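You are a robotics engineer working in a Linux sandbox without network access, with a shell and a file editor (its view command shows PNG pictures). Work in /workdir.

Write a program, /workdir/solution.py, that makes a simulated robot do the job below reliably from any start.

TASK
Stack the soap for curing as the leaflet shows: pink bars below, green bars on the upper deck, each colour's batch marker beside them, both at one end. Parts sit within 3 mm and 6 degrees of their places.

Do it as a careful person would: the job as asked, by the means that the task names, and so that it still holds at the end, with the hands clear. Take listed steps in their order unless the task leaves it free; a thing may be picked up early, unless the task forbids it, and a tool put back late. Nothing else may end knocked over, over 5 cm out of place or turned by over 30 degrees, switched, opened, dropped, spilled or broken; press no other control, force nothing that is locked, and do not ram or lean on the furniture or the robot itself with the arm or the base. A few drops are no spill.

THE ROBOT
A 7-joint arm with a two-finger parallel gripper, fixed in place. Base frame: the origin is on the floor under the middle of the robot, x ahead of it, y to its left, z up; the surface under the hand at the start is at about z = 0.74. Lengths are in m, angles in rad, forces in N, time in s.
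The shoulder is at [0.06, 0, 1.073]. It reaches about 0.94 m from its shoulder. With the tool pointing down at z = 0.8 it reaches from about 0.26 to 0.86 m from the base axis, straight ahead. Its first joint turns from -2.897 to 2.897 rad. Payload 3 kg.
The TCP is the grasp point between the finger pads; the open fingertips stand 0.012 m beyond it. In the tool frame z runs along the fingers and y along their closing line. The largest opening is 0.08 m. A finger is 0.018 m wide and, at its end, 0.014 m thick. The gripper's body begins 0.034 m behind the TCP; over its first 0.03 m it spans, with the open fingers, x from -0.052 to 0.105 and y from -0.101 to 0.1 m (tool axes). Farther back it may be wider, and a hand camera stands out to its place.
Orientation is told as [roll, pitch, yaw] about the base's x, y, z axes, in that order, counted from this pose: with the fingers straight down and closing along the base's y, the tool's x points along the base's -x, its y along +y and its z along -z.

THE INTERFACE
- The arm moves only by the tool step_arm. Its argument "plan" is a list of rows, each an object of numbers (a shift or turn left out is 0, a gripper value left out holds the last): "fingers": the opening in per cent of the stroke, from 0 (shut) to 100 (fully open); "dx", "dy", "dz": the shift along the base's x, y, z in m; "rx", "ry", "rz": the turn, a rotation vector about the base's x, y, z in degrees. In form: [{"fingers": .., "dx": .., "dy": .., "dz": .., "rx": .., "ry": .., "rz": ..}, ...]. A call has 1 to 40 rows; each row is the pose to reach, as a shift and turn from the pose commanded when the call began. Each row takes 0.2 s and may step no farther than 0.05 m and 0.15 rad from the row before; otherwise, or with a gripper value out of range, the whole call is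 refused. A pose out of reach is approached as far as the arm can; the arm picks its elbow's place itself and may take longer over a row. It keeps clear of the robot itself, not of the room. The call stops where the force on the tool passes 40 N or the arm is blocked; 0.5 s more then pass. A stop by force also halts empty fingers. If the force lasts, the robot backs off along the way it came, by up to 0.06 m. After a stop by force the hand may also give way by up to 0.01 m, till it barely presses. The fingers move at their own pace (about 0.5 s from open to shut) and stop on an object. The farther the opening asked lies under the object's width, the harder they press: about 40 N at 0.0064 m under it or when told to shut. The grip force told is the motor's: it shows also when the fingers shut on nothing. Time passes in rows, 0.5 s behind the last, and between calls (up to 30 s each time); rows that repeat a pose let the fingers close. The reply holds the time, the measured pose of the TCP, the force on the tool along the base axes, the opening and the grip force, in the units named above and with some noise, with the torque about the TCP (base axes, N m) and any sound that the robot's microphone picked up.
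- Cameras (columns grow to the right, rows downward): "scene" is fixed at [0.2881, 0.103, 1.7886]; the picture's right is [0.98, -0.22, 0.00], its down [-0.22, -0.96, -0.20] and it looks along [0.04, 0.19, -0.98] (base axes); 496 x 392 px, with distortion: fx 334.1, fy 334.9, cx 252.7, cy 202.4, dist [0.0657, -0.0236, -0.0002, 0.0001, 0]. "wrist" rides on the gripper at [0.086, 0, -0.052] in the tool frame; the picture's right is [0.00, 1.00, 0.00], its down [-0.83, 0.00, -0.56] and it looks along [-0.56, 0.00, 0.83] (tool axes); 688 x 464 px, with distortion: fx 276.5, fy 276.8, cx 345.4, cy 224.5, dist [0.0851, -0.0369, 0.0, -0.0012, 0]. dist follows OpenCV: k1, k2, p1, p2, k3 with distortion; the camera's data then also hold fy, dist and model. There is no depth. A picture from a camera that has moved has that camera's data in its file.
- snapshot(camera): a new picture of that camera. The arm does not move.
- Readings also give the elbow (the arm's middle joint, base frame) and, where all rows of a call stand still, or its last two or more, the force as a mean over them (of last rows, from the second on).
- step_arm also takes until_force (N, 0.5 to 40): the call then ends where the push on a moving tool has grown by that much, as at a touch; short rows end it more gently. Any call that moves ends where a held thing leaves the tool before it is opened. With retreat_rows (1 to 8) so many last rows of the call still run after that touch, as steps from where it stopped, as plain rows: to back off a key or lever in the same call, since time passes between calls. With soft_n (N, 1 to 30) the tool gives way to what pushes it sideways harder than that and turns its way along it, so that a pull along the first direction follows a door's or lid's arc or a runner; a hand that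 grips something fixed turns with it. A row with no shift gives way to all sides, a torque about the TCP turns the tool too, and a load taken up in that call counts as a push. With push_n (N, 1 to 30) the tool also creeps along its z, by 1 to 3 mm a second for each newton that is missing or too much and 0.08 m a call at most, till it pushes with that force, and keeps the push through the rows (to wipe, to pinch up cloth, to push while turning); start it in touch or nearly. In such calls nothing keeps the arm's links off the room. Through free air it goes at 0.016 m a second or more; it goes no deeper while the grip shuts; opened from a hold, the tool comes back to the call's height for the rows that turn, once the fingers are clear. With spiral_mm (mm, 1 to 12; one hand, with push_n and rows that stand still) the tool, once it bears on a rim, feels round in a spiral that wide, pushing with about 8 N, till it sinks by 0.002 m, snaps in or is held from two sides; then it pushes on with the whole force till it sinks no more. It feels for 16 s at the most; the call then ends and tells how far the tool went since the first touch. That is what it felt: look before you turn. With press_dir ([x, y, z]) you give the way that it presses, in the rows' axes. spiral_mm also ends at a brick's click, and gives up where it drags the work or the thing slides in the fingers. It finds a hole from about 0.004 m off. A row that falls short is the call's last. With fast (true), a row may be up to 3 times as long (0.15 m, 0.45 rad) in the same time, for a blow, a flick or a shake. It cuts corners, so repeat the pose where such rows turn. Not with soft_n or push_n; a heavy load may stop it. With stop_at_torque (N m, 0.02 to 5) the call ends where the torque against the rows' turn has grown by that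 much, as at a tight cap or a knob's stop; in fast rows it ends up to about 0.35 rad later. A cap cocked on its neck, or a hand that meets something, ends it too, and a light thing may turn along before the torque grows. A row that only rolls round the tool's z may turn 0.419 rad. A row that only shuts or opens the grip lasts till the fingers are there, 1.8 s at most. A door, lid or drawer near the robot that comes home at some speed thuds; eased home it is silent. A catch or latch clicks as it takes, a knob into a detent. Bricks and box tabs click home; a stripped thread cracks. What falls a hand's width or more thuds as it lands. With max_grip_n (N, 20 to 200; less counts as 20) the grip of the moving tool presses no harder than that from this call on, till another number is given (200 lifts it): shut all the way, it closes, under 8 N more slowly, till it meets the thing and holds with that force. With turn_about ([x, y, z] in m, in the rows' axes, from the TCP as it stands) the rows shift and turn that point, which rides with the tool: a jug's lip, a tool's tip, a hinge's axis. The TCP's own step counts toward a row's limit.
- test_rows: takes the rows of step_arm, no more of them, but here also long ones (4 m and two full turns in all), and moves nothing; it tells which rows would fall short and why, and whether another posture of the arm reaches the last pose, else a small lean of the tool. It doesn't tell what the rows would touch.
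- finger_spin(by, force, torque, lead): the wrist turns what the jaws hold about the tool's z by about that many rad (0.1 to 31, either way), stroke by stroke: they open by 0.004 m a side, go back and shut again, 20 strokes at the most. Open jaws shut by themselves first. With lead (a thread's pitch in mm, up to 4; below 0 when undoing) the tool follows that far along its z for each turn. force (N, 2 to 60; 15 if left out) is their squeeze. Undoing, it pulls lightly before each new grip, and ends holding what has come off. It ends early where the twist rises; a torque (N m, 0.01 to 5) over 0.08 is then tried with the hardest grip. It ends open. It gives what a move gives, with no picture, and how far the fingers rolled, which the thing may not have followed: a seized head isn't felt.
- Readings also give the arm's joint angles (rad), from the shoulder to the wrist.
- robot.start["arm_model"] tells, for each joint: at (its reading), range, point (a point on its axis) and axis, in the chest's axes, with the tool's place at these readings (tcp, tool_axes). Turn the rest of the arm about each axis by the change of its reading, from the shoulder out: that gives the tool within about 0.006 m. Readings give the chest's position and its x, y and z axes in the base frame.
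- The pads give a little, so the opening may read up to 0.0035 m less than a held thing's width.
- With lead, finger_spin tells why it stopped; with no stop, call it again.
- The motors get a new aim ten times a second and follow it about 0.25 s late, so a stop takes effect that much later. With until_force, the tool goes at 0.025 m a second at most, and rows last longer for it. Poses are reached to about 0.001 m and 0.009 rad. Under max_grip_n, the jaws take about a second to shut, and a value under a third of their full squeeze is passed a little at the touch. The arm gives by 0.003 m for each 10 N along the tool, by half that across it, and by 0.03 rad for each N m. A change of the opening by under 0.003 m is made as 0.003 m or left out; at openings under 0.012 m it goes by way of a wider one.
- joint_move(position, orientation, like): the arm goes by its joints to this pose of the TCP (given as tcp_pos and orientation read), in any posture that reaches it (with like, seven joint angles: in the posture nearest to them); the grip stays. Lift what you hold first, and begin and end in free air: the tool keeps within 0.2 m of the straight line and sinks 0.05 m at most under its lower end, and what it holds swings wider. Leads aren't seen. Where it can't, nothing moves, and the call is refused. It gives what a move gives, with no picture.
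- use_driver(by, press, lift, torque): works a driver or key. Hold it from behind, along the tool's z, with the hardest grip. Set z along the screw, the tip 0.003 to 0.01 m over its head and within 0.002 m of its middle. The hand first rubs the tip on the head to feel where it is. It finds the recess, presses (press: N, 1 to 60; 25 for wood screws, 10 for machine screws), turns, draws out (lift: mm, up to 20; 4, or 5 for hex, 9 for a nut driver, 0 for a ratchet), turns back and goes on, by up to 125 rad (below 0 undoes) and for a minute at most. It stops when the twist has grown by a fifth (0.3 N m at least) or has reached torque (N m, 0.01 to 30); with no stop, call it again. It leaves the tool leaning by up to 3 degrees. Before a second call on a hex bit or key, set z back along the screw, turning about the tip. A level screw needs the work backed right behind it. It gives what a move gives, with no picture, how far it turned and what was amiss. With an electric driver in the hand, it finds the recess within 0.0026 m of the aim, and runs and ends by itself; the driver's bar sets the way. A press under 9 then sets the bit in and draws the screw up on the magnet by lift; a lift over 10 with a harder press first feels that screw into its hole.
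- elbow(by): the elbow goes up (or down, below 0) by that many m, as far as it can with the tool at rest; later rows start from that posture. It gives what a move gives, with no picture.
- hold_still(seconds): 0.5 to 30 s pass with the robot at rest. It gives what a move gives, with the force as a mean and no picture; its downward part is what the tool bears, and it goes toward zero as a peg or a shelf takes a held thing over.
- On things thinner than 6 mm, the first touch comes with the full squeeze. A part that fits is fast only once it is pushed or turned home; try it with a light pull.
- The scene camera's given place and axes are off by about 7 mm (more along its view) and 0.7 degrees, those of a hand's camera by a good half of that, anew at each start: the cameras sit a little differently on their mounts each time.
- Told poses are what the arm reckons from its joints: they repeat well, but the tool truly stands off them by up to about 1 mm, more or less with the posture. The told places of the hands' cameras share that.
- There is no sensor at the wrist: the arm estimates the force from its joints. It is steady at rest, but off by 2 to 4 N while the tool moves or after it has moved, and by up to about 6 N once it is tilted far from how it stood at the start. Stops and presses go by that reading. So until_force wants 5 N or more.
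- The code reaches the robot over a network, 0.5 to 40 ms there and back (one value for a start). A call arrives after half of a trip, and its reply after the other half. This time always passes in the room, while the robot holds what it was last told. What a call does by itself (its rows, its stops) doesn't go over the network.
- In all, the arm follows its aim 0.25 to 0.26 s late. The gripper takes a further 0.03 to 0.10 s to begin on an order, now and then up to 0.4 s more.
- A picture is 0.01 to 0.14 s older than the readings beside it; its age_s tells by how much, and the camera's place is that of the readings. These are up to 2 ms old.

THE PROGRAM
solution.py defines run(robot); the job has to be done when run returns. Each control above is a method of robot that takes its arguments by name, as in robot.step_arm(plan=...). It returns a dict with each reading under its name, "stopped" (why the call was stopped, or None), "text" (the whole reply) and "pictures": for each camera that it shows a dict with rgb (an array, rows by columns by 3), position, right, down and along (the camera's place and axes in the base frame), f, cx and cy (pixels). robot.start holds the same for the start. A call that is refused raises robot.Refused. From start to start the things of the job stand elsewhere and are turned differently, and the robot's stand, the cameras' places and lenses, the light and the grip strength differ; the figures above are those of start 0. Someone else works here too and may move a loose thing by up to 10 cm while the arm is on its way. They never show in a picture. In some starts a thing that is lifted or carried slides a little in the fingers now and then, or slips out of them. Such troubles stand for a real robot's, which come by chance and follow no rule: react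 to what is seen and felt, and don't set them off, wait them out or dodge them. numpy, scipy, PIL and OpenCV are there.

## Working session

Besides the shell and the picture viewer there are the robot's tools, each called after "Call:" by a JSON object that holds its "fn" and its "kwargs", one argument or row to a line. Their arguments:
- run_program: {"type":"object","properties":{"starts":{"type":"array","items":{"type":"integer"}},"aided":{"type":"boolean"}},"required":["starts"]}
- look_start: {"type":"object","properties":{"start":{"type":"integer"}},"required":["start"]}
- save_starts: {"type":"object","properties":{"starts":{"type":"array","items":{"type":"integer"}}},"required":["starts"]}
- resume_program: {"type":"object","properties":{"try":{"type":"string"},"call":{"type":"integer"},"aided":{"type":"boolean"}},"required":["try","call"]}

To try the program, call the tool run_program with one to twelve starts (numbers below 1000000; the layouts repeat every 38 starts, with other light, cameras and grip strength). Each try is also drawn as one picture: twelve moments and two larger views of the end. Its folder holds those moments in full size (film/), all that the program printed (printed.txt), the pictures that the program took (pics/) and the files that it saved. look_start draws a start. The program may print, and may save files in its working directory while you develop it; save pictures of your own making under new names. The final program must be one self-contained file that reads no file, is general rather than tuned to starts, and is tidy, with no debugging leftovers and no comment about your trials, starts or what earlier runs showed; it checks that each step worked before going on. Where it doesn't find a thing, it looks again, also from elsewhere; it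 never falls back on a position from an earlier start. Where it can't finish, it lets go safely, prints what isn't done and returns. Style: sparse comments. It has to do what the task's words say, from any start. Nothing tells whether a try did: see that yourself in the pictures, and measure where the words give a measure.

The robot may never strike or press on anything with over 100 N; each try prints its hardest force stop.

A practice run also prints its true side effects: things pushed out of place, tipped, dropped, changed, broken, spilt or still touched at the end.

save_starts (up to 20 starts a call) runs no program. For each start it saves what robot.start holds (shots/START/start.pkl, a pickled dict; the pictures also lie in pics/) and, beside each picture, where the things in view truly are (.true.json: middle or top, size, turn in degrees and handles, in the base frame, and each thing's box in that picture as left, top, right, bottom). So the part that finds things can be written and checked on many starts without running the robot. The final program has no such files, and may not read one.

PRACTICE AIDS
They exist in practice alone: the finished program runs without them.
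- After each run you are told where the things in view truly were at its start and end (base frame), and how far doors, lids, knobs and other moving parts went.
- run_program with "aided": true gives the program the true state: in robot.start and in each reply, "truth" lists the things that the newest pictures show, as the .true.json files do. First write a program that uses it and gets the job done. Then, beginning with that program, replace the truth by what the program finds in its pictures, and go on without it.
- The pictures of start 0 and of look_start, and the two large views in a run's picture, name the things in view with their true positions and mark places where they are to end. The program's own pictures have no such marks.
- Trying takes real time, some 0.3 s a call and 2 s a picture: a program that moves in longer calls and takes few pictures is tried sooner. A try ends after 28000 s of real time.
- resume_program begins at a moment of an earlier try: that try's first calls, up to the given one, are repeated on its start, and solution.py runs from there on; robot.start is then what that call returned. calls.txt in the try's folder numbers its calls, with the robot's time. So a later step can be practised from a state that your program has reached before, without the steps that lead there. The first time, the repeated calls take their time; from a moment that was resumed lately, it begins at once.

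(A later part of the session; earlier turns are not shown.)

```bash
cd /workdir; cat src/a_base.py src/c_arm.py
```

```text
"""Builds the soap curing stack in the leaflet's order: pink bars and marker, posts, deck, green bars and marker.

Poses are 4x4 matrices in the base frame, lengths in m, angles in rad.
"""
import itertools
from collections import Counter, namedtuple

import cv2
import numpy as np
from scipy.optimize import least_squares
from scipy.spatial.transform import Rotation

TABLE = 0.74
DEG = np.pi / 180


class Failure(Exception):
    """The job can't go on."""


class Setback(Exception):
    """A step didn't work out, or things aren't where they were, around `spot`."""

    def __init__(self, reason, spot=None):
        super().__init__(reason)
        self.spot = spot


# ---------------------------------------------------------------- poses

def shift(x=0.0, y=0.0, z=0.0):
    T = np.eye(4)
    T[:3, 3] = x, y, z
    return T


def turn(x=0.0, y=0.0, z=0.0):
    T = np.eye(4)
    T[:3, :3] = cv2.Rodrigues(np.array([x, y, z], float))[0]
    return T


def step(d):
    return shift(*d[:3]) @ turn(*d[3:])


def inv(T):
    out = np.eye(4)
    out[:3, :3] = T[:3, :3].T
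    out[:3, 3] = -T[:3, 3] @ T[:3, :3]
    return out


def apply(T, points):
    return np.asarray(points) @ T[:3, :3].T + T[:3, 3]


def rotvec(T):
    return Rotation.from_matrix(T[:3, :3]).as_rotvec()


def heading(T):
    return np.arctan2(T[1, 0], T[0, 0])


def wrap(angle):
    return (angle + np.pi) % (2 * np.pi) - np.pi


def at_height(T, z):
    return shift(z=z - T[2, 3]) @ T


def apart(A, B):
    """Distance and angle between two poses."""
    return norm(A[:3, 3] - B[:3, 3]), np.arccos(np.clip(((A[:3, :3] * B[:3, :3]).sum() - 1) / 2, -1, 1))


def norm(v):
    return np.linalg.norm(v, axis=-1)


def ramp(x, low, high):
    return np.clip((x - low) / (high - low), 0, 1)


DOWN = turn(y=np.pi)


# ---------------------------------------------------------------- shapes

class Solid:
    """A convex solid through rings of vertices (counter-clockwise, from the bottom up)."""

    def __init__(self, rings, sharp=True):
        rings = np.array(rings, float)
        levels, n = rings.shape[:2]
        self.corners = rings.reshape(-1, 3)
        self.centre = self.corners.mean(0)
        self.swollen = self.corners + 0.004 * np.sign(np.round(self.corners - self.centre, 6))
        after = np.roll(rings, -1, 1)
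        normals = np.cross(after[:-1] - rings[:-1], rings[1:] - rings[:-1]).reshape(-1, 3)
        normals = np.vstack([normals / norm(normals)[:, None], [[0, 0, -1], [0, 0, 1]]])
        self.planes = np.c_[normals, -(normals @ self.corners.T).max(1)]
        self.edges = []
        for k, i in itertools.product(range(levels), range(n)):
            below = (k - 1) * n + i if k else -2
            above = k * n + i if k < levels - 1 else -1
            self.edges.append((rings[k, i], after[k, i], below, above, sharp or k in (0, levels - 1)))
            if k < levels - 1:
                self.edges.append((rings[k, i], rings[k + 1, i], above, k * n + (i - 1) % n, sharp))

    def entry(self, eye, rays):
        """Where each ray from the eye enters the solid, in ray lengths; inf where it misses."""
        gap = self.planes[:, :3] @ eye + self.planes[:, 3]
        rate = rays @ self.planes[:, :3].T + 1e-12
        t = -gap / rate
        first = np.where(rate < 0, t, 0).max(1)
        last = np.where(rate > 0, t, np.inf).min(1)
        return np.where(first < last, first, np.inf)


def rectangle(xs, ys, z):
    x0, x1 = sorted(xs)
    y0, y1 = sorted(ys)
    return [(x0, y0, z), (x1, y0, z), (x1, y1, z), (x0, y1, z)]


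def both(half, middle=0.0):
    return middle - half, middle + half


def box(xs, ys, zs):
    return Solid([rectangle(xs, ys, z) for z in sorted(zs)])


def lathe(*profile):
    a = np.arange(20) * np.pi / 10
    return Solid([np.c_[1.006 * r * np.cos(a), 1.006 * r * np.sin(a), np.full(20, z)] for r, z in profile], False)


def spread(a, b, spacing):
    n = max(1, round(norm(np.subtract(b, a)) / spacing))
    return a + np.outer((np.arange(n) + 0.5) / n, np.subtract(b, a))


class Shape:
    """Convex solids, with sample points on their edges (for pictures) and faces (for clearance)."""

    def __init__(self, solids, spacing=0.0025, holes=()):
        self.solids, self.holes = solids, holes
        corners = np.vstack([s.corners for s in solids])
        self.low, self.high = corners.min(0), corners.max(0)
        self.boxes = np.array([np.c_[s.corners.min(0), s.corners.max(0)] for s in solids])
        self.centre = (self.low + self.high) / 2
        self.radius = norm(corners - self.centre).max()
        rows = [(p, (b - a) / norm(b - a), s.centre - p, s.planes[f], s.planes[g], sharp)
                for s in solids for a, b, f, g, sharp in s.edges for p in spread(a, b, spacing)]
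        # Where solids adjoin there is no edge.
        rows = [row for row, gap in zip(rows, self.distance(np.array([r[0] + 3e-4 * np.array([r[3][:3] - r[4][:3], r[4][:3] - r[3][:3]]) for r in rows]).reshape(-1, 3)).reshape(-1, 2).min(1)) if gap > 0]
        for hole, a in itertools.product(holes, np.arange(16) * np.pi / 8):
            out = np.array([np.cos(a), np.sin(a), 0])
            rows.append((hole + 0.0055 * out, (-out[1], out[0], 0), out, (0, 0, 1, 0), (0, 0, -1, 0), True))
        self.points, self.along, self.inward, self.face_a, self.face_b, self.sharp = map(np.array, zip(*rows))
        cells = np.random.default_rng(0).uniform(self.low, self.high, (4000, 3))
        self.body = cells[self.distance(cells) < -0.0015][:150]
        cell = max(0.005, 1.5 * spacing)
        cells = np.array(list(itertools.product(*(np.linspace(a, b, 2 + int((b - a) / cell)) for a, b in zip(self.low, self.high)))))
        cloud = np.vstack([corners, self.points, cells[abs(self.distance(cells) + 0.4 * cell) < 0.5 * cell]])
        self.cloud = cloud[np.unique(np.round(cloud / 0.002), axis=0, return_index=True)[1]]

    def distance(self, points):
        """Signed distance of points from the shape, a little low off its corners."""
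        return np.min([(points @ s.planes[:, :3].T + s.planes[:, 3]).max(1) for s in self.solids], 0)

    def outline(self, eye):
        """Edge points that face the eye: places, directions, inward directions, and which lie on the silhouette."""
        eye = np.append(eye, 1)
        a, b = self.face_a @ eye > 0, self.face_b @ eye > 0
        use = (a != b) | (a & b & self.sharp)
        return self.points[use], self.along[use], self.inward[use], (a != b)[use]


SLOTS = 0.046 * (np.arange(6) - 2.5)
SLOT_DEPTH = 0.008
HOLE_X, HOLE_Y = 0.157, 0.040
HOLES = np.array([(x * HOLE_X, y * HOLE_Y, 0) for x in (-1, 1) for y in (-1, 0, 1)])
PEG, POST_BODY = 0.013, 0.095
DECK_HEIGHT, BASE_HEIGHT, HOLDER_HEIGHT = 0.018, 0.028, 0.016


def rack(height):
    solids = [Solid([rectangle(both(half, x), both(0.047), z)
                     for half, z in ((0.0085, -SLOT_DEPTH), (0.0085, -0.002), (0.0065, 0))])
              for x in 0.046 * np.arange(-3, 4)]
    for s in (-1, 1):
        solids += [box((s * 0.142, s * 0.172), both(0.055), (-DECK_HEIGHT, 0)),
                   box(both(0.142), (s * 0.047, s * 0.055), (-DECK_HEIGHT, 0)),
                   box(both(0.142), (s * 0.018, s * 0.032), (-0.014, -SLOT_DEPTH))]
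    if height > DECK_HEIGHT:
        solids.append(box(both(0.172), both(0.055), (-height, -DECK_HEIGHT)))
    return Shape(solids, 0.005, HOLES)


# A rack's origin is the middle of its top; every other origin is the middle of the foot, with x across the thickness.
LOW_PEG = lathe((0.003, 0), (0.005, 0.003), (0.005, PEG))
SHAPES = {
    "bar": Shape([box(both(0.013), both(0.044), (0, 0.064))]
                 + [Solid([rectangle(both(0.0125), both(0.0045, y), 0.064), rectangle(both(0.012), both(0.002, y), 0.066)])
                    for y in (-0.03, -0.01, 0.01, 0.03)]),
    "marker": Shape([box(both(0.006), both(0.022), (0.021, 0.051)), lathe((0.009, PEG), (0.009, 0.021)), LOW_PEG], 0.0015),
    "post": Shape([lathe((0.009, PEG), (0.009, PEG + POST_BODY)), LOW_PEG,
                   lathe((0.005, PEG + POST_BODY), (0.005, 0.118), (0.003, 0.121))]),
    "base": rack(BASE_HEIGHT),
    "deck": rack(DECK_HEIGHT),
    "holder": Shape([box(both(0.0675), both(0.020), (0, HOLDER_HEIGHT))], 0.004),
    "leaflet": Shape([Solid([rectangle(both(0.212), (0, 0.195), 0), rectangle(both(0.212), (0.140, 0.144), 0.266)])], 0.008),
}
SHAPES["leaflet"].cloud = SHAPES["leaflet"].cloud * (1.03, 1.03, 1.06) - (0, 0.006, 0)


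class Thing:
    def __init__(self, kind, colour, T):
        self.kind, self.colour, self.T = kind, colour, T
        self.shape = SHAPES[kind]
        self.place = self.pose = None

    def __str__(self):
        return f"{self.colour} {self.kind}" if self.kind in ("bar", "marker") else self.kind

    @property
    def centre(self):
        return apply(self.T, self.shape.centre)

    @property
    def upright(self):
        return self.T[2, 2] > 0.97

    @property
    def cloud(self):
        return apply(self.T, self.shape.cloud)

    @property
    def sort(self):
        return self.kind, self.colour

    @property
    def done(self):
        return self.place is not None and self.place.wants == self.sort

    def at(self, T):
        return Thing(self.kind, self.colour, T)

    def entry(self, eye, rays):
        out = np.full(len(rays), np.inf)
        to = self.centre - eye
        near = to @ to - (rays @ to) ** 2 / (rays ** 2).sum(1) < self.shape.radius ** 2
        if near.any():
            eye, rays = apply(inv(self.T), eye), rays[near] @ self.T[:3, :3]
            out[near] = np.min([s.entry(eye, rays) for s in self.shape.solids], 0)
        return out

    def distance(self, points):
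        return self.shape.distance(apply(inv(self.T), points))

    def overlaps(self, other):
        if norm(self.centre - other.centre) > self.shape.radius + other.shape.radius:
            return False
        return any((a.distance(apply(b.T, b.shape.body)) < -0.001).mean() > 0.04 for a, b in ((self, other), (other, self)))


def finger_solids(opening):
    """Both fingers as the hand camera sees them, slightly enlarged, in the tool frame."""
    levels = ((-0.045, 0.008, 0.027), (-0.022, 0.008, 0.027), (-0.007, 0, 0.0155), (0.0105, 0, 0.0155))
    solids = []
    for s in (-1, 1):
        rings = [rectangle(both(0.0105), (s * (opening / 2 + a - 0.0012), s * (opening / 2 + b)), z) for z, a, b in levels]
        solids += [Solid(rings[k:k + 2]) for k in range(3)]
    return solids


def hand_boxes(opening):
    """The gripper as boxes in the tool frame (rows of x, y and z spans); the first ten are the fingers."""
    w = opening / 2
    steps = ((0, 0.0145, -0.007, 0.012), (0, 0.0163, -0.0105, -0.007), (0, 0.0182, -0.013, -0.0105),
             (0.003, 0.021, -0.018, -0.013), (0.005, 0.026, -0.036, -0.018))
    fingers = [(both(0.009), sorted((s * (w + a), s * (w + b))), (z0, z1)) for s in (-1, 1) for a, b, z0, z1 in steps]
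    return np.array(fingers + [
        (both(0.021), both(0.102), (-0.065, -0.034)), (both(0.032), both(0.104), (-0.130, -0.065)),
        ((-0.053, -0.02), both(0.020), (-0.088, -0.038)), ((0.068, 0.108), both(0.018), (-0.082, -0.038)),
        ((0.02, 0.08), both(0.008), (-0.120, -0.060)), (both(0.05), both(0.05), (-0.300, -0.105)),
        (both(0.045), both(0.095), (-0.165, -0.130))])


# ---------------------------------------------------------------- pictures

def chroma(rgb):
    log = np.log(cv2.GaussianBlur(rgb.astype(np.float32), (0, 0), 0.8) + 6)
    return np.stack([log[..., 0] - log[..., 1], log[..., 2] - log[..., 1]], -1)


def colour_cast(picture):
    values = chroma(picture["rgb"])[picture["rgb"][..., 1] > 50]
    cast = np.array([0.03, -0.08])
    for reach in (0.16, 0.1):
        cast = np.median(np.vstack([values[norm(values - cast) < reach], cast]), 0)
    return cast.astype(np.float32)


class View:
    """A picture with its camera model, the likeness of each pixel to each colour, and the fingers in it."""

    # hue and half its width in degrees, and the saturations between which the likeness rises
    COLOURS = {"pink": (14, 32, 0.09, 0.19), "green": (-140, 38, 0.07, 0.16), "blue": (128, 30, 0.07, 0.16),
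               "wood": (-57, 22, 0.15, 0.26), "brown": (-43, 17, 0.28, 0.45)}

    def __init__(self, picture, cast, fix=np.eye(4), tool=None, opening=None):
        self.rgb = picture["rgb"]
        self.smooth = cv2.GaussianBlur(self.rgb, (0, 0), 0.6)
        u, _, vt = np.linalg.svd(np.array([picture["right"], picture["down"], picture["along"]]).T)
        self.told = shift(*picture["position"])
        self.told[:3, :3] = u @ vt
        self.T = self.told @ fix
        self.f = np.array([picture["f"], picture.get("fy", picture["f"])])
        self.c = np.array([picture["cx"], picture["cy"]])
        self.dist = np.array(picture.get("dist", np.zeros(5)), float)
        self.size = np.array(self.rgb.shape[1::-1])
        self.tool, self.opening = tool, opening
        raw = chroma(self.rgb)
        self.like = self.classify(raw - cast, self.COLOURS)
        # Overexposure washes out both the colour and the cast.
        glare = ramp(self.smooth.max(-1).astype(np.float32), 200, 232)
        for name, like in self.classify(2.2 * raw, ("pink", "green")).items():
            self.like[name] = np.maximum(self.like[name], glare * like)
        self.like["white"] = ramp(norm(raw - cast), 0.2, 0.11) * ramp(self.smooth[..., 1].astype(np.float32), 25, 45)
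        self.like["dark"] = ramp(self.smooth.max(-1).astype(np.float32), 42, 26) * (1 - self.like["blue"])
        self.frame = np.ones(self.rgb.shape[:2], np.uint8)
        self.frame[-16:] = tool is None
        self.free = self.frame.copy()
        if tool is not None:
            for solid in finger_solids(opening):
                self.paint(self.free, apply(tool, solid.corners), 0)

    def classify(self, c, names):
        hue, saturation = np.degrees(np.arctan2(c[..., 1], c[..., 0])), norm(c)
        return {name: ramp(abs((hue - h + 180) % 360 - 180), w + 6, w - 6) * ramp(saturation, low, high)
                for name in names for h, w, low, high in [self.COLOURS[name]]}

    @property
    def eye(self):
        return self.T[:3, 3]

    def project(self, points):
        q = (np.asarray(points) - self.eye) @ self.T[:3, :3]
        z = np.maximum(q[..., 2], 1e-4)
        x, y = q[..., 0] / z, q[..., 1] / z
        r = np.minimum(x * x + y * y, 2.6)
        k1, k2, p1, p2, k3 = self.dist
        g = 1 + r * (k1 + r * (k2 + r * k3))
        xc, yc = np.clip(x, -2, 2), np.clip(y, -2, 2)
        uv = np.stack([x * g + 2 * p1 * xc * yc + p2 * (r + 2 * xc * xc), y * g + p1 * (r + 2 * yc * yc) + 2 * p2 * xc * yc], -1)
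        return np.clip(uv * self.f + self.c, -2e4, 2e4)

    def rays(self, uv):
        camera = np.array([[self.f[0], 0, self.c[0]], [0, self.f[1], self.c[1]], [0, 0, 1]])
        xy = cv2.undistortPoints(np.array(uv, float).reshape(-1, 1, 2), camera, self.dist)[:, 0]
        return np.c_[xy, np.ones(len(xy))] @ self.T[:3, :3].T

    def on_level(self, uv, z):
        rays = self.rays(uv)
        return self.eye + rays * ((z - self.eye[2]) / np.minimum(rays[:, 2:], -0.02))

    def paint(self, image, points, value):
        hull = cv2.convexHull(np.round(self.project(points)).astype(np.int32))
        cv2.fillConvexPoly(image, hull, value)

    def hide(self, thing):
        for solid, image in itertools.product(thing.shape.solids, (self.free, self.frame)):
            self.paint(image, apply(thing.T, solid.swollen), 0)

    def likeness(self, thing, uv):
        own = sample(self.like[thing.colour], uv)
        also = {"marker": {"white": 0.7}, "post": {"wood": 0.4, "dark": 0.6}}.get(thing.kind, {})
        return np.max([own] + [weight * sample(self.like[name], uv) for name, weight in also.items()], 0)

    def sees(self, points, things, depth=None):
        """Which points lie in the picture with nothing before them (or before `depth` along their rays)."""
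        uv, local = self.project(points), apply(inv(self.tool), points)
        held = (abs(local[:, 1]) < self.opening / 2 + 0.002) & (local[:, 2] < 0.03) | (local[:, 0] > 0.011)
        keep = np.where(held, sample(self.frame, uv), sample(self.free, uv)) > 0.99
        rays = points[keep] - self.eye
        first = np.min([t.entry(self.eye, rays) for t in things] + [np.full(len(rays), np.inf)], 0)
        keep[keep] = first > (1 if depth is None else depth[keep]) - 0.0008 / norm(rays)
        return keep


def sample(image, uv, method=cv2.INTER_LINEAR):
    if not uv.size:
        return np.zeros(uv.shape[:-1] + image.shape[2:], np.float32)
    grid = np.asarray(uv, np.float32).reshape(-1, uv.shape[-2], 2)
    out = cv2.remap(image, grid, None, method, borderMode=cv2.BORDER_CONSTANT, borderValue=0)
    return out.reshape(uv.shape[:-1] + image.shape[2:]).astype(np.float32)


def level_grid(centre, half, z, cell):
    a = np.arange(-round(half / cell), round(half / cell) + 1) * cell
    x, y = np.meshgrid(centre[0] + a, centre[1] + a)
    return np.stack([x, y, np.full(x.shape, z)], -1)


# ---------------------------------------------------------------- the arm

FOLDED = 0.517


def read_pose(reply):
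    T = shift(*reply["tcp_pos"])
    T[:3, :3] = Rotation.from_euler("xyz", reply["orientation"]).as_matrix()
    return T @ DOWN


class Kinematics:
    def __init__(self, start):
        model = start["arm_model"]
        chest = np.array(start["chest position"])
        self.at, self.range = np.array(model["at"]), np.array(model["range"])
        self.points = np.array(model["point"]) + chest
        self.axes = np.array(model["axis"]) / norm(model["axis"])[:, None]
        self.shoulder = self.points[0]
        self.tool = read_pose(start)
        wrist = apply(inv(self.tool), self.points[5])
        self.wrist_back, self.wrist_aside = -wrist[2], norm(wrist[:2])
        self.length = norm(self.points[3] - self.shoulder) + norm(self.points[5] - self.points[3])

    def slack(self, tools):
        """By how much the arm would be short of straight at each tool pose."""
        to = tools[..., :3, 3] - self.wrist_back * tools[..., :3, 2] - self.shoulder
        along = (to * tools[..., :3, 2]).sum(-1)
        return self.length - np.hypot(along, np.sqrt((to ** 2).sum(-1) - along ** 2) - self.wrist_aside)

    def forward(self, q):
        R, t, points, axes = np.eye(3), np.zeros(3), [], []
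        for point, axis, angle in zip(self.points, self.axes, q - self.at):
            points.append(R @ point + t)
            axes.append(R @ axis)
            R = R @ cv2.Rodrigues(axis * angle)[0]
            t = points[-1] - R @ point
        T = shift(*t)
        T[:3, :3] = R
        return T @ self.tool, np.array(points), np.array(axes)

    def split(self, T):
        """The tool's yaw, unwrapped to suit the last joint's range, and its lean in the yawed frame."""
        R = T @ DOWN
        w = Rotation.from_matrix(R[:3, :3]).as_quat()
        yaw = 2 * np.arctan2(w[2], w[3])
        middle = self.bearing(T) - self.range[6].mean()
        return middle + wrap(yaw - middle), rotvec(turn(z=-yaw) @ R)

    def bearing(self, T):
        return np.arctan2(T[1, 3] - self.shoulder[1], T[0, 3] - self.shoulder[0])

    def solve(self, T):
        """Joint places of an elbow-up posture for a tool pose, or None where it is out of comfortable reach."""
        if not 0.001 < self.slack(T) < FOLDED:
            return None
        bearing = self.bearing(T)
        q = np.array([bearing, 0.3, 0, 1.9, 0, 0.9, bearing - self.split(T)[0]])
        low = np.maximum(self.range[:, 0] + 0.12, (-9, -9, -1.0, 0.55, -2.2, -9, -9))
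        high = np.minimum(self.range[:, 1] - (0.12, 0.12, 0.12, -0.2, 0.12, 0.2, 0.12), (9, 9, 1.0, 9, 2.2, 9, 9))
        ease = np.array([1, 1, 0.5, 1, 0.6, 1, 1])
        for _ in range(30):
            now, points, axes = self.forward(q)
            error = np.r_[T[:3, 3] - now[:3, 3], 0.3 * cv2.Rodrigues(T[:3, :3] @ now[:3, :3].T)[0][:, 0]]
            if norm(error) < 7e-4:
                return points
            J, weights = np.c_[np.cross(axes, now[:3, 3] - points), 0.3 * axes].T, ease
            for _ in range(2):
                move = weights * J.T.dot(np.linalg.solve(J * weights @ J.T + 1e-4 * np.eye(6), error))
                weights = ease * ~((q <= low) & (move < 0) | (q >= high) & (move > 0))
            q = np.clip(q + move / max(1, abs(move).max() / 0.5), low, high)
        return None

    def between(self, A, B, stride=0.045, angle=0.13, least=1):
        """Poses from A (left out) to B, turning the way that the last joint allows."""
        (yaw_a, lean_a), (yaw_b, lean_b) = self.split(A), self.split(B)
        sweep = np.hypot(yaw_b - yaw_a, norm(lean_b - lean_a))
        n = max(least, int(np.ceil(max(norm(B[:3, 3] - A[:3, 3]) / stride, sweep / angle))))
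        return [shift(*(A[:3, 3] + k * (B[:3, 3] - A[:3, 3]))) @ turn(z=yaw_a + k * (yaw_b - yaw_a))
                @ turn(*(lean_a + k * (lean_b - lean_a))) @ DOWN for k in np.arange(1, n + 1) / n]


class Arm:
    def __init__(self, robot):
        self.robot = robot
        self.kinematics = Kinematics(robot.start)
        self.reply = robot.start
        self.aim = self.T

    @property
    def T(self):
        return read_pose(self.reply)

    @property
    def width(self):
        return self.reply["width"]

    def follow(self, poses, opening=None, **options):
        """Runs through the poses, one to a row. Returns why the arm stopped early, or None."""
        for k in range(0, len(poses), 20):
            part, rows = poses[k:k + 20], []
            for T in part:
                values = np.r_[T[:3, 3] - self.aim[:3, 3], rotvec(T @ inv(self.aim)) / DEG]
                rows.append(dict(zip(("dx", "dy", "dz", "rx", "ry", "rz"), map(float, values))))
                if opening is not None:
                    rows[-1]["fingers"] = float(np.clip(opening / 0.0008, 0, 100))
            self.reply = self.robot.step_arm(plan=rows, **options)
            # The commanded pose isn't told: it is tracked from the rows and pulled toward the readings.
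            error = inv(part[-1]) @ self.T
            if self.reply["stopped"] or norm(error[:3, 3]) > 0.002 or norm(rotvec(error)) > 0.02:
                self.aim = self.T
            else:
                self.aim = part[-1] @ step(0.25 * np.r_[error[:3, 3], rotvec(error)])
            if self.reply["stopped"] or norm(error[:3, 3]) > 0.004 or norm(rotvec(error)) > 0.04:
                return self.reply["stopped"] or "out of reach"
        return None

    def move(self, *goals, stride=0.045, rest=0, **options):
        poses = [self.aim]
        for goal in goals:
            poses += self.kinematics.between(poses[-1], goal, stride)
        return self.follow(poses[1:] + poses[-1:] * rest, **options)

    def grip(self, opening):
        aim = self.aim
        self.follow([aim], opening)
        self.aim = aim
```

```bash
cd /workdir; cat src/d_plan.py src/e_order.py
```

```text
# ---------------------------------------------------------------- clearance, grasps and routes

AMPLE, TIGHT = 0.025, 0.004
CORNERS = np.array(list(itertools.product((0, 1), repeat=3)))
HAND_CORE = np.array([(*p, 1) for spans in hand_boxes(0)[10:] + (0.007, -0.007)
                      for p in itertools.product(*(np.linspace(a, b, 2 + int((b - a) / 0.03)) for a, b in spans[:2]), spans[2, 1:])])


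def box_gaps(points, boxes):
    near = points[((points > boxes[..., 0].min(0) - AMPLE) & (points < boxes[..., 1].max(0) + AMPLE)).all(1)]
    outside = np.maximum(np.maximum(boxes[:, None, :, 0] - near, near - boxes[:, None, :, 1]), 0)
    return np.sqrt((outside ** 2).sum(-1).min(1, initial=AMPLE ** 2))


# The tool's pose in the thing's frame and the room that the thing takes between the fingers, before and after they shut.
Grasp = namedtuple("Grasp", "before span after width cost")


class Place:
    """Where a thing can stand: equally good poses on a support, into which it sinks by `depth`."""

    def __init__(self, support, pose, depth, yaws=(0, 180), wants=None):
        self.support, self.depth, self.wants = support, depth, wants
        self.poses = [pose @ turn(z=a * DEG) for a in yaws]

    @property
    def point(self):
        return (self.support.T @ self.poses[0])[:3, 3]


class Move(namedtuple("Move", "cost thing grasp place pose")):
    @property
    def goal(self):
        return self.place.support.T @ self.pose


def either(*values):
    return sorted({s * v for v in values for s in (-1, 1)}, key=abs)


def grasps(kind):
    """All ways of holding a kind of thing. A standing marker may be met askew: fingers on its faces straighten it."""
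    sides, all_round, square, ways = (90, -90), range(-180, 180, 15), [(0, 0)], []
    if kind == "bar":
        spots = [(y, z) for y in (0, -0.012, 0.012, -0.024, 0.024, -0.035, 0.035) for z in (0.057, 0.007)]
        spots += [(y, z) for y in (-0.036, 0.036) for z in (0.020, 0.032, 0.044)]
        ways += [(shift(0, y, z), sides, all_round, square, 0.026, 0) for y, z in spots]
        ways += [(shift(x, y, 0.033) @ turn(y=90 * DEG), sides, all_round, square, 0.066, 0.5)
                 for x in (-0.005, 0.005) for y in (0, -0.02, 0.02, -0.032, 0.032)]
    elif kind == "marker":
        leaning, lying = either(0, 10, *range(20, 71, 5)), either(*range(40, 76, 5), 95)
        for y in (0, -0.011, 0.011, -0.019, 0.019):
            askew = list(itertools.product(either(0, 15, 30, 42) if abs(y) < 0.015 else either(0, 15), either(0, 16, 28)))
            ways.append((shift(0, y, 0.043), sides, leaning, askew, 0.012, 0.2 + 40 * abs(y)))
        for x, z in itertools.product((0, -0.008, 0.008), (0.040, 0.046)):
            askew = list(itertools.product(either(0, 8, 20, 32), either(0, 10)))
            ways.append((shift(x, 0, z), (0, 180), leaning, askew, 0.044, 80 * abs(x) + 60 * (z - 0.040)))
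        for x, z in itertools.product(either(0.006, 0.009), (0.040, 0.046)):
            ways.append((shift(x, 0, z), (0, 180), lying, square, 0.044, 80 * abs(x) + 60 * (z - 0.040)))
    elif kind == "post":
        ways += [(turn(z=a * DEG) @ shift(x, 0, 0.095), (0,), range(-90, 91, 15), square, 0.018, 100 * abs(x))
                 for x in (0, -0.0065, 0.0065) for a in range(0, 360, 30)]
    else:
        ways += [(shift(0, y, -0.0042), sides, (0,), square, 0.017, 100 * abs(y)) for y in either(0, 0.005)]
        ways += [(shift(0, 0, -0.002), sides, either(10, 20), square, 0.017, 1)]
    found = []
    for T, yaws, pitches, askew, width, cost in ways:
        for yaw, pitch in itertools.product(yaws, pitches):
            across, down = T @ turn(z=yaw * DEG), DOWN @ turn(y=pitch * DEG)
            if box_gaps(apply(inv(across @ down), SHAPES[kind].cloud[::3]), hand_boxes(width)[10:]).min() > 0.006:
                for twist, roll in askew:
                    before = across @ turn(z=twist * DEG) @ turn(x=roll * DEG) @ down
                    span = 2 * abs(apply(inv(before), SHAPES[kind].solids[0].corners)[:, 1]).max() if twist or roll else width
                    extra = (0.5 + abs(twist) / 20) * bool(twist) + (roll / 11) ** 2
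                    if width < 0.02 and extra:
                        found.append(Grasp(before, span, across @ down, width, cost + extra))
                    else:
                        found.append(Grasp(before, span, before, min(span, width + 0.002), cost + 2 * extra))
    return found


GRASPS = {kind: grasps(kind) for kind in ("bar", "marker", "post", "deck")}


class Space:
    """The free room among things, above the table and before the wall behind it."""

    def __init__(self, things, table, kinematics, barred=()):
        self.things, self.clouds = things, [t.cloud for t in things]
        self.bounds = np.array([(c.min(0), c.max(0)) for c in self.clouds]).reshape(-1, 2, 3)
        self.table, self.kinematics, self.barred = table, kinematics, barred
        self.rated = {}
        self.relief, cloud = np.full((200, 200), TABLE + 0.007), np.vstack(self.clouds)
        np.maximum.at(self.relief, self.cells(cloud), cloud[:, 2])

    def cells(self, points):
        index = ((points - self.table.T[:3, 3]) / 0.008 + 100).astype(int).clip(0, 199)
        return index[..., 0], index[..., 1]

    def near(self, points, reach):
        low, high = points.min(0) - reach, points.max(0) + reach
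        met = ((self.bounds[:, 0] < high) & (self.bounds[:, 1] > low)).all(1)
        cloud = np.vstack([c for c, m in zip(self.clouds, met) if m] + [np.zeros(3)])
        return cloud[cloud[:, 2] > low[2]]

    def gaps(self, T, boxes, floor=TABLE):
        corners = apply(T, boxes[:, np.arange(3), CORNERS])
        lowest = corners[..., 2].min(1)
        to_wall = self.table.half[1] + 0.015 - apply(inv(self.table.T), corners)[..., 1].max(1)
        return np.min([box_gaps(apply(inv(T), self.near(corners.reshape(-1, 3), AMPLE)), boxes), lowest - floor, to_wall], 0)

    def reaches(self, T):
        """Whether the arm can take this pose with its forearm and wrist clear."""
        joints = self.kinematics.solve(T)
        if joints is None or any(d < 0.02 and a < 0.15 for d, a in (apart(T, B) for B in self.barred)):
            return False
        balls = [(p, 0.085) for p in np.linspace(joints[3], joints[5], 6)] + [(joints[6], 0.07)]
        return all(p[2] - r > TABLE and (norm(self.near(p[None], r) - p) > r).all() for p, r in balls)

    def room(self, T, width, thing):
        """The room left when coming straight down to a tool pose round a thing, and the opening that leaves most."""
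        body, own, room = hand_boxes(0)[10:], thing.cloud[::2], AMPLE
        poses = [shift(z=rise) @ T for rise in (0, 0.015, 0.035, 0.06)]
        for P in poses:
            room = min(room, self.gaps(P, body).min())
            if room < TIGHT:
                return room, None
        room = min(room, *(box_gaps(apply(inv(P), own), body).min() + 0.003 for P in poses[:3]))
        options = [(min(extra / 2, *(self.gaps(P, hand_boxes(width + extra)[:10]).min() for P in poses[:3])) + 0.003, width + extra)
                   for extra in (min(0.016, 0.08 - width), 0.010, 0.0045)]
        return min(room, max(options)[0]), max(options)[1]

    def rate(self, T, width, thing):
        """The cost of the narrowness round a tool pose, inf where the hand can't go there, and the opening to use."""
        key = (np.round(T, 4) + 0).tobytes(), width
        if key not in self.rated:
            room, opening = self.room(T, width, thing)
            fine = room >= TIGHT and self.reaches(T) and self.reaches(shift(z=0.08) @ T)
            self.rated[key] = (max(0, 0.010 - room) / 0.004) ** 2 if fine else np.inf, opening
        return self.rated[key]

    def strain(self, tools, middles):
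        """What leaning, stretching, turning the camera away and holding off the middle cost; inf where plainly blocked."""
        lean = np.arccos(np.clip(-tools[..., 2, 2], -1, 1))
        slack = self.kinematics.slack(tools)
        out = tools[..., :2, 3] - self.kinematics.shoulder[:2]
        side = tools[..., :2, 1]
        turned = np.arctan2(-(out * side).sum(-1), out[..., 0] * side[..., 1] - out[..., 1] * side[..., 0])
        cost = (lean / 0.55) ** 2 + ramp(slack, 0.012, 0) + (turned / 3) ** 2 + (norm(tools[..., :2, 3] - middles[..., :2]) / 0.04) ** 2
        fine = (lean < 76 * DEG) & (abs(tools[..., 2, 1]) < 0.6) & (slack > 0.001) & (slack < FOLDED)
        core = (tools[fine, :3] @ HAND_CORE.T).transpose(0, 2, 1)
        fine[fine] = (core[..., 2] > self.relief[self.cells(core)]).all(1)
        return np.where(fine, cost, np.inf)

    def fits(self, thing, place, pose):
        there = thing.at(place.support.T @ pose)
        return not any(there.overlaps(t) for t in self.things if not t.done and t is not place.support)

    def move(self, thing, places, limit=np.inf, holding=None):
        """The cheapest way of bringing a thing to one of the places, or None."""
        targets = [(place, pose) for place in places for pose in place.poses if self.fits(thing, place, pose)]
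        if not targets:
            return None
        ways, best = [holding] if holding else [g for g in GRASPS[thing.kind] if thing.upright or g.before is g.after], None
        first = np.array([g.cost for g in ways], float)
        if not holding:
            first += self.strain(thing.T @ np.array([g.before for g in ways]), thing.centre)
        goals = np.array([place.support.T @ pose for place, pose in targets])
        middles = (goals @ np.append(thing.shape.centre, 1))[:, :3]
        for i in np.argsort(first):
            grasp = ways[i]
            if not first[i] < limit:
                break
            costs = first[i] + self.strain(goals @ grasp.after, middles)
            if costs.min() < limit and not holding:
                costs += self.rate(thing.T @ grasp.before, grasp.span, thing)[0]
            for k in np.argsort(costs):
                if not costs[k] < limit:
                    break
                cost = costs[k] + self.rate(goals[k] @ grasp.after, grasp.width, thing.at(goals[k]))[0]
                if cost < limit:
                    limit, best = cost - 0.05, Move(cost, thing, grasp, *targets[k])
        return best

    def allows(self, move):
        grasp, thing = move.grasp, move.thing
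        return (self.fits(thing, move.place, move.pose) and self.rate(thing.T @ grasp.before, grasp.span, thing)[0] < np.inf
                and self.rate(move.goal @ grasp.after, grasp.width, thing.at(move.goal))[0] < np.inf)

    def route(self, A, B, opening, load=None):
        """Rows from A up, across and down to B, for the hand and a load (its shape and its pose in the hand), or None."""
        boxes, between = hand_boxes(opening), self.kinematics.between

        def gap(T, floor=TABLE, sag=0.0):
            hand = self.gaps(T, boxes, floor).min()
            return min(hand, self.gaps(shift(z=-sag) @ T @ load[1], load[0].boxes, floor).min()) if load else hand

        def in_front(T):
            return shift(*(-max(0, (inv(self.table.T) @ T)[1, 3] + 0.03) * self.table.T[:3, 1])) @ T

        def raised(T, height):
            return next(filter(self.reaches, (at_height(T, z) for z in np.arange(height, T[2, 3], -0.025))), T)

        halfway = between(A, B, 9, 9, 2)[0]
        centred = shift(*(apply(self.table.T, (0, -0.08, 0)) - halfway[:3, 3])) @ halfway
        for easing, height in itertools.product((9, 0.1), np.arange(max(A[2, 3], B[2, 3]), 1.25, 0.025)):
            ends = [raised(T, height) for T in (A, B)]
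            gaps = np.array([gap(T, TABLE + 0.06, 0.008) for T in ends])
            if gaps.min() < (0.018 if easing > 1 else 0.003):
                continue
            if not all(gap(T) > 0.0005 for P, Q in zip((A, B), ends) for T in between(P, Q, 0.02)):
                continue

            def clear(T):
                return gap(T, TABLE + 0.06, 0.008) > min(0.018, *(gaps - 0.002 + easing * norm(np.array(ends)[:, :3, 3] - T[:3, 3])))

            for vias in ([], [in_front(A), in_front(B)], [in_front(A), centred, in_front(B)]):
                stops = ends[:1] + [raised(T, height) for T in vias] + ends[1:]
                across = [T for P, Q in zip(stops, stops[1:]) for T in between(P, Q, 0.022, 0.1)]
                if all(clear(T) for T in across) and all(self.reaches(T) for T in across[::2]):
                    stops = [A] + stops + [B]
                    legs = [between(P, Q) for P, Q in zip(stops, stops[1:]) if max(apart(P, Q)) > 2e-4]
                    return [T for leg in legs for T in leg + leg[-1:]]
        return None


# ---------------------------------------------------------------- choosing the next move

ALL_ROUND = range(0, 360, 30)


class Planner:
    def __init__(self, things, table, kinematics):
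        self.things, self.table, self.kinematics, self.barred = things, table, kinematics, []
        self.base, self.deck = (next(t for t in things if t.kind == kind) for kind in ("base", "deck"))

        def level(rack, colour):
            return ([Place(rack, shift(HOLE_X, 0, -PEG), PEG, wants=("marker", colour))]
                    + [Place(rack, shift(x, 0, -SLOT_DEPTH), SLOT_DEPTH, wants=("bar", colour)) for x in SLOTS[::-1]])

        posts = [Place(self.base, shift(x, y, -PEG), PEG, ALL_ROUND, ("post", "brown"))
                 for y in (HOLE_Y, -HOLE_Y) for x in (-HOLE_X, HOLE_X)]
        top = Place(self.base, shift(z=POST_BODY + DECK_HEIGHT), PEG, wants=("deck", "wood"))
        self.steps = [level(self.base, "pink"), posts, [top], level(self.deck, "green")]

    def missing(self):
        """The places that are still empty, step by step."""
        return [[p for p in places if not any(t.place is p for t in self.things)] for places in self.steps]

    def space(self, world, *without):
        return Space([t for t in world if t not in without], self.table, self.kinematics, self.barred)

    def direct(self, world, thing, places, limit=np.inf):
        return self.space(world, thing).move(thing, places, limit)

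    def parking(self, thing, stance):
        """Places where a thing can wait in one of its resting poses: spare holes, or the roomiest spots on the table."""
        others = [t for t in self.things if t is not thing]
        if thing.kind in ("marker", "post") and stance == 0:
            racks = [self.deck] * ((thing.colour == "green") == self.deck.done) + [self.base] * (thing.colour == "pink")
            holes = [(t, hole) for t in racks for hole in HOLES]
            holes += [(t, (x, 0, HOLDER_HEIGHT)) for t in others if t.kind == "holder" for x in (-0.048, 0, 0.048)]
            places = [Place(t, shift(x, y, z - PEG), PEG, ALL_ROUND) for t, (x, y, z) in holes if t.upright]
            return [p for p in places if all(t.distance(p.point[None] + (0, 0, 0.025)) > 0.01 for t in self.things)]
        local = level_grid((0, 0), 0.4, 0, 0.02).reshape(-1, 3)
        points, cloud = apply(self.table.T, local), np.vstack([t.cloud for t in others])
        room = np.min([t.distance(points + (0, 0, 0.01)) for t in others], 0).clip(0, 0.11)
        room -= 0.3 * np.maximum(0, abs(norm(points[:, :2] - self.kinematics.shoulder[:2]) - 0.52) - 0.14)
        room[~self.table.holds(points, 0.05)] = 0
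        rests = [RESTS[thing.kind][stance][0] @ turn(z=a) for a in (0, np.pi)[:1 + bool(stance)]]
        places = []
        while room.max() > 0.03 and len(places) < 12:
            k = room.argmax()
            room[norm(points - points[k]) < 0.05] = 0
            place = Place(self.table, shift(*local[k]), 0, range(0, 360, 45))
            near = cloud[norm(cloud - points[k]) < thing.shape.radius + 0.06]
            place.poses = [T @ S for T in place.poses for S in rests if thing.at(self.table.T @ T @ S).distance(near).min(initial=1) > 0.012]
            places += [place] if place.poses else []
        return places

    def park(self, world, thing, suits, stances=None, holding=None):
        """The cheapest move to a waiting place, in the handiest resting pose, at which the thing passes a test, or None."""
        space = self.space(world, thing)
        for stance in range(stances or (1 if thing.upright else len(RESTS[thing.kind]))):
            places = self.parking(thing, stance)
            for _ in range(8):
                move = space.move(thing, places, holding=holding)
                if move is None:
                    break
                if suits(thing.at(move.goal), stance):
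                    return move
                places.remove(move.place)
        return None

    def start(self, world, thing, place, stances=None):
        """The first move of bringing a thing to a place, if need be by way of stops in ever handier resting poses."""
        move, rest = self.direct(world, thing, [place]), [t for t in world if t is not thing]
        if move or stances == 0:
            return move
        return self.park(world, thing, lambda t, stance: self.start(rest, t, place, stance), stances)

    def make_way(self, thing, start):
        """A move that takes away something that keeps `start`, a function of the world, from finding a move."""
        loose = [t for t in self.things if t.kind in ("bar", "marker", "post") and t is not thing and not t.done]
        world = [t for t in self.things if t not in loose]
        move, blockers = start(world), []
        if move is None:
            return None
        for t in sorted(loose, key=lambda t: -norm(t.centre - thing.centre)):
            other = move if self.space(world + [t], thing).allows(move) else start(world + [t])
            if other:
                move, world = other, world + [t]
            else:
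                blockers.append(t)

        def out_of_way(t, _):
            return not t.overlaps(thing.at(move.goal)) and self.space(world + [t], thing).allows(move)

        return next(filter(None, (self.park(self.things, t, out_of_way) for t in blockers)), None)

    def look_ahead(self):
        """A move that saves a green thing from ending out of reach beside the finished rack."""
        deck = self.deck.at(self.base.T @ self.steps[2][0].poses[0])
        future = [deck] + [Thing("post", "brown", self.base.T @ p.poses[0]) for p in self.steps[1]]
        future += [t for t in self.things if t.kind not in ("post", "deck")]

        def easy(thing, world):
            place, limit = (self.steps[3][3], 3.8) if thing.kind == "bar" else (self.steps[3][0], 7)
            return self.direct(world, thing, [Place(deck, place.poses[0], place.depth)], limit)

        while gone := [t for t in future if t.colour == "green" and easy(t, future)]:
            future = [t for t in future if t not in gone]
        for thing in [t for t in future if t.colour == "green"]:
            def start(world):
                return self.park(world, thing, lambda t, _: easy(t, [other for other in future if other is not thing]))

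            if move := start(self.things) or self.make_way(thing, start):
                return move
        return None

    def aside(self, held, grasp):
        move = self.park(self.things, held, lambda *_: True, len(RESTS[held.kind]), grasp)
        if move is None:
            raise Failure(f"there is no room for putting down the {held}")
        return move

    def next_move(self, held, grasp):
        number, places = next((k, places) for k, places in enumerate(self.missing()) if places)
        if held:
            goals = [p for p in places if p.wants == held.sort][:1]
            return self.space(self.things, held).move(held, goals, holding=grasp) or self.aside(held, grasp)
        move = self.look_ahead() if number in (1, 2) else None
        if move:
            return move
        errands = [(place, [t for t in self.things if t.sort == place.wants and not t.done])
                   for k, place in enumerate(places) if place.wants not in [p.wants for p in places[:k]]]
        for place, things in errands:
            for thing in things:
                move = self.direct(self.things, thing, [place], move.cost - 0.05 if move else np.inf) or move
            if move:
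                return move
        pairs = [(thing, place) for place, things in errands[::-1] for thing in things]
        for thing, place in pairs:
            if move := self.start(self.things, thing, place):
                return move
        for thing, place in pairs:
            if move := self.make_way(thing, lambda world: self.start(world, thing, place)):
                return move
        raise Failure(f"there is no room or reach for moving the {errands[0][1][0]}")
```

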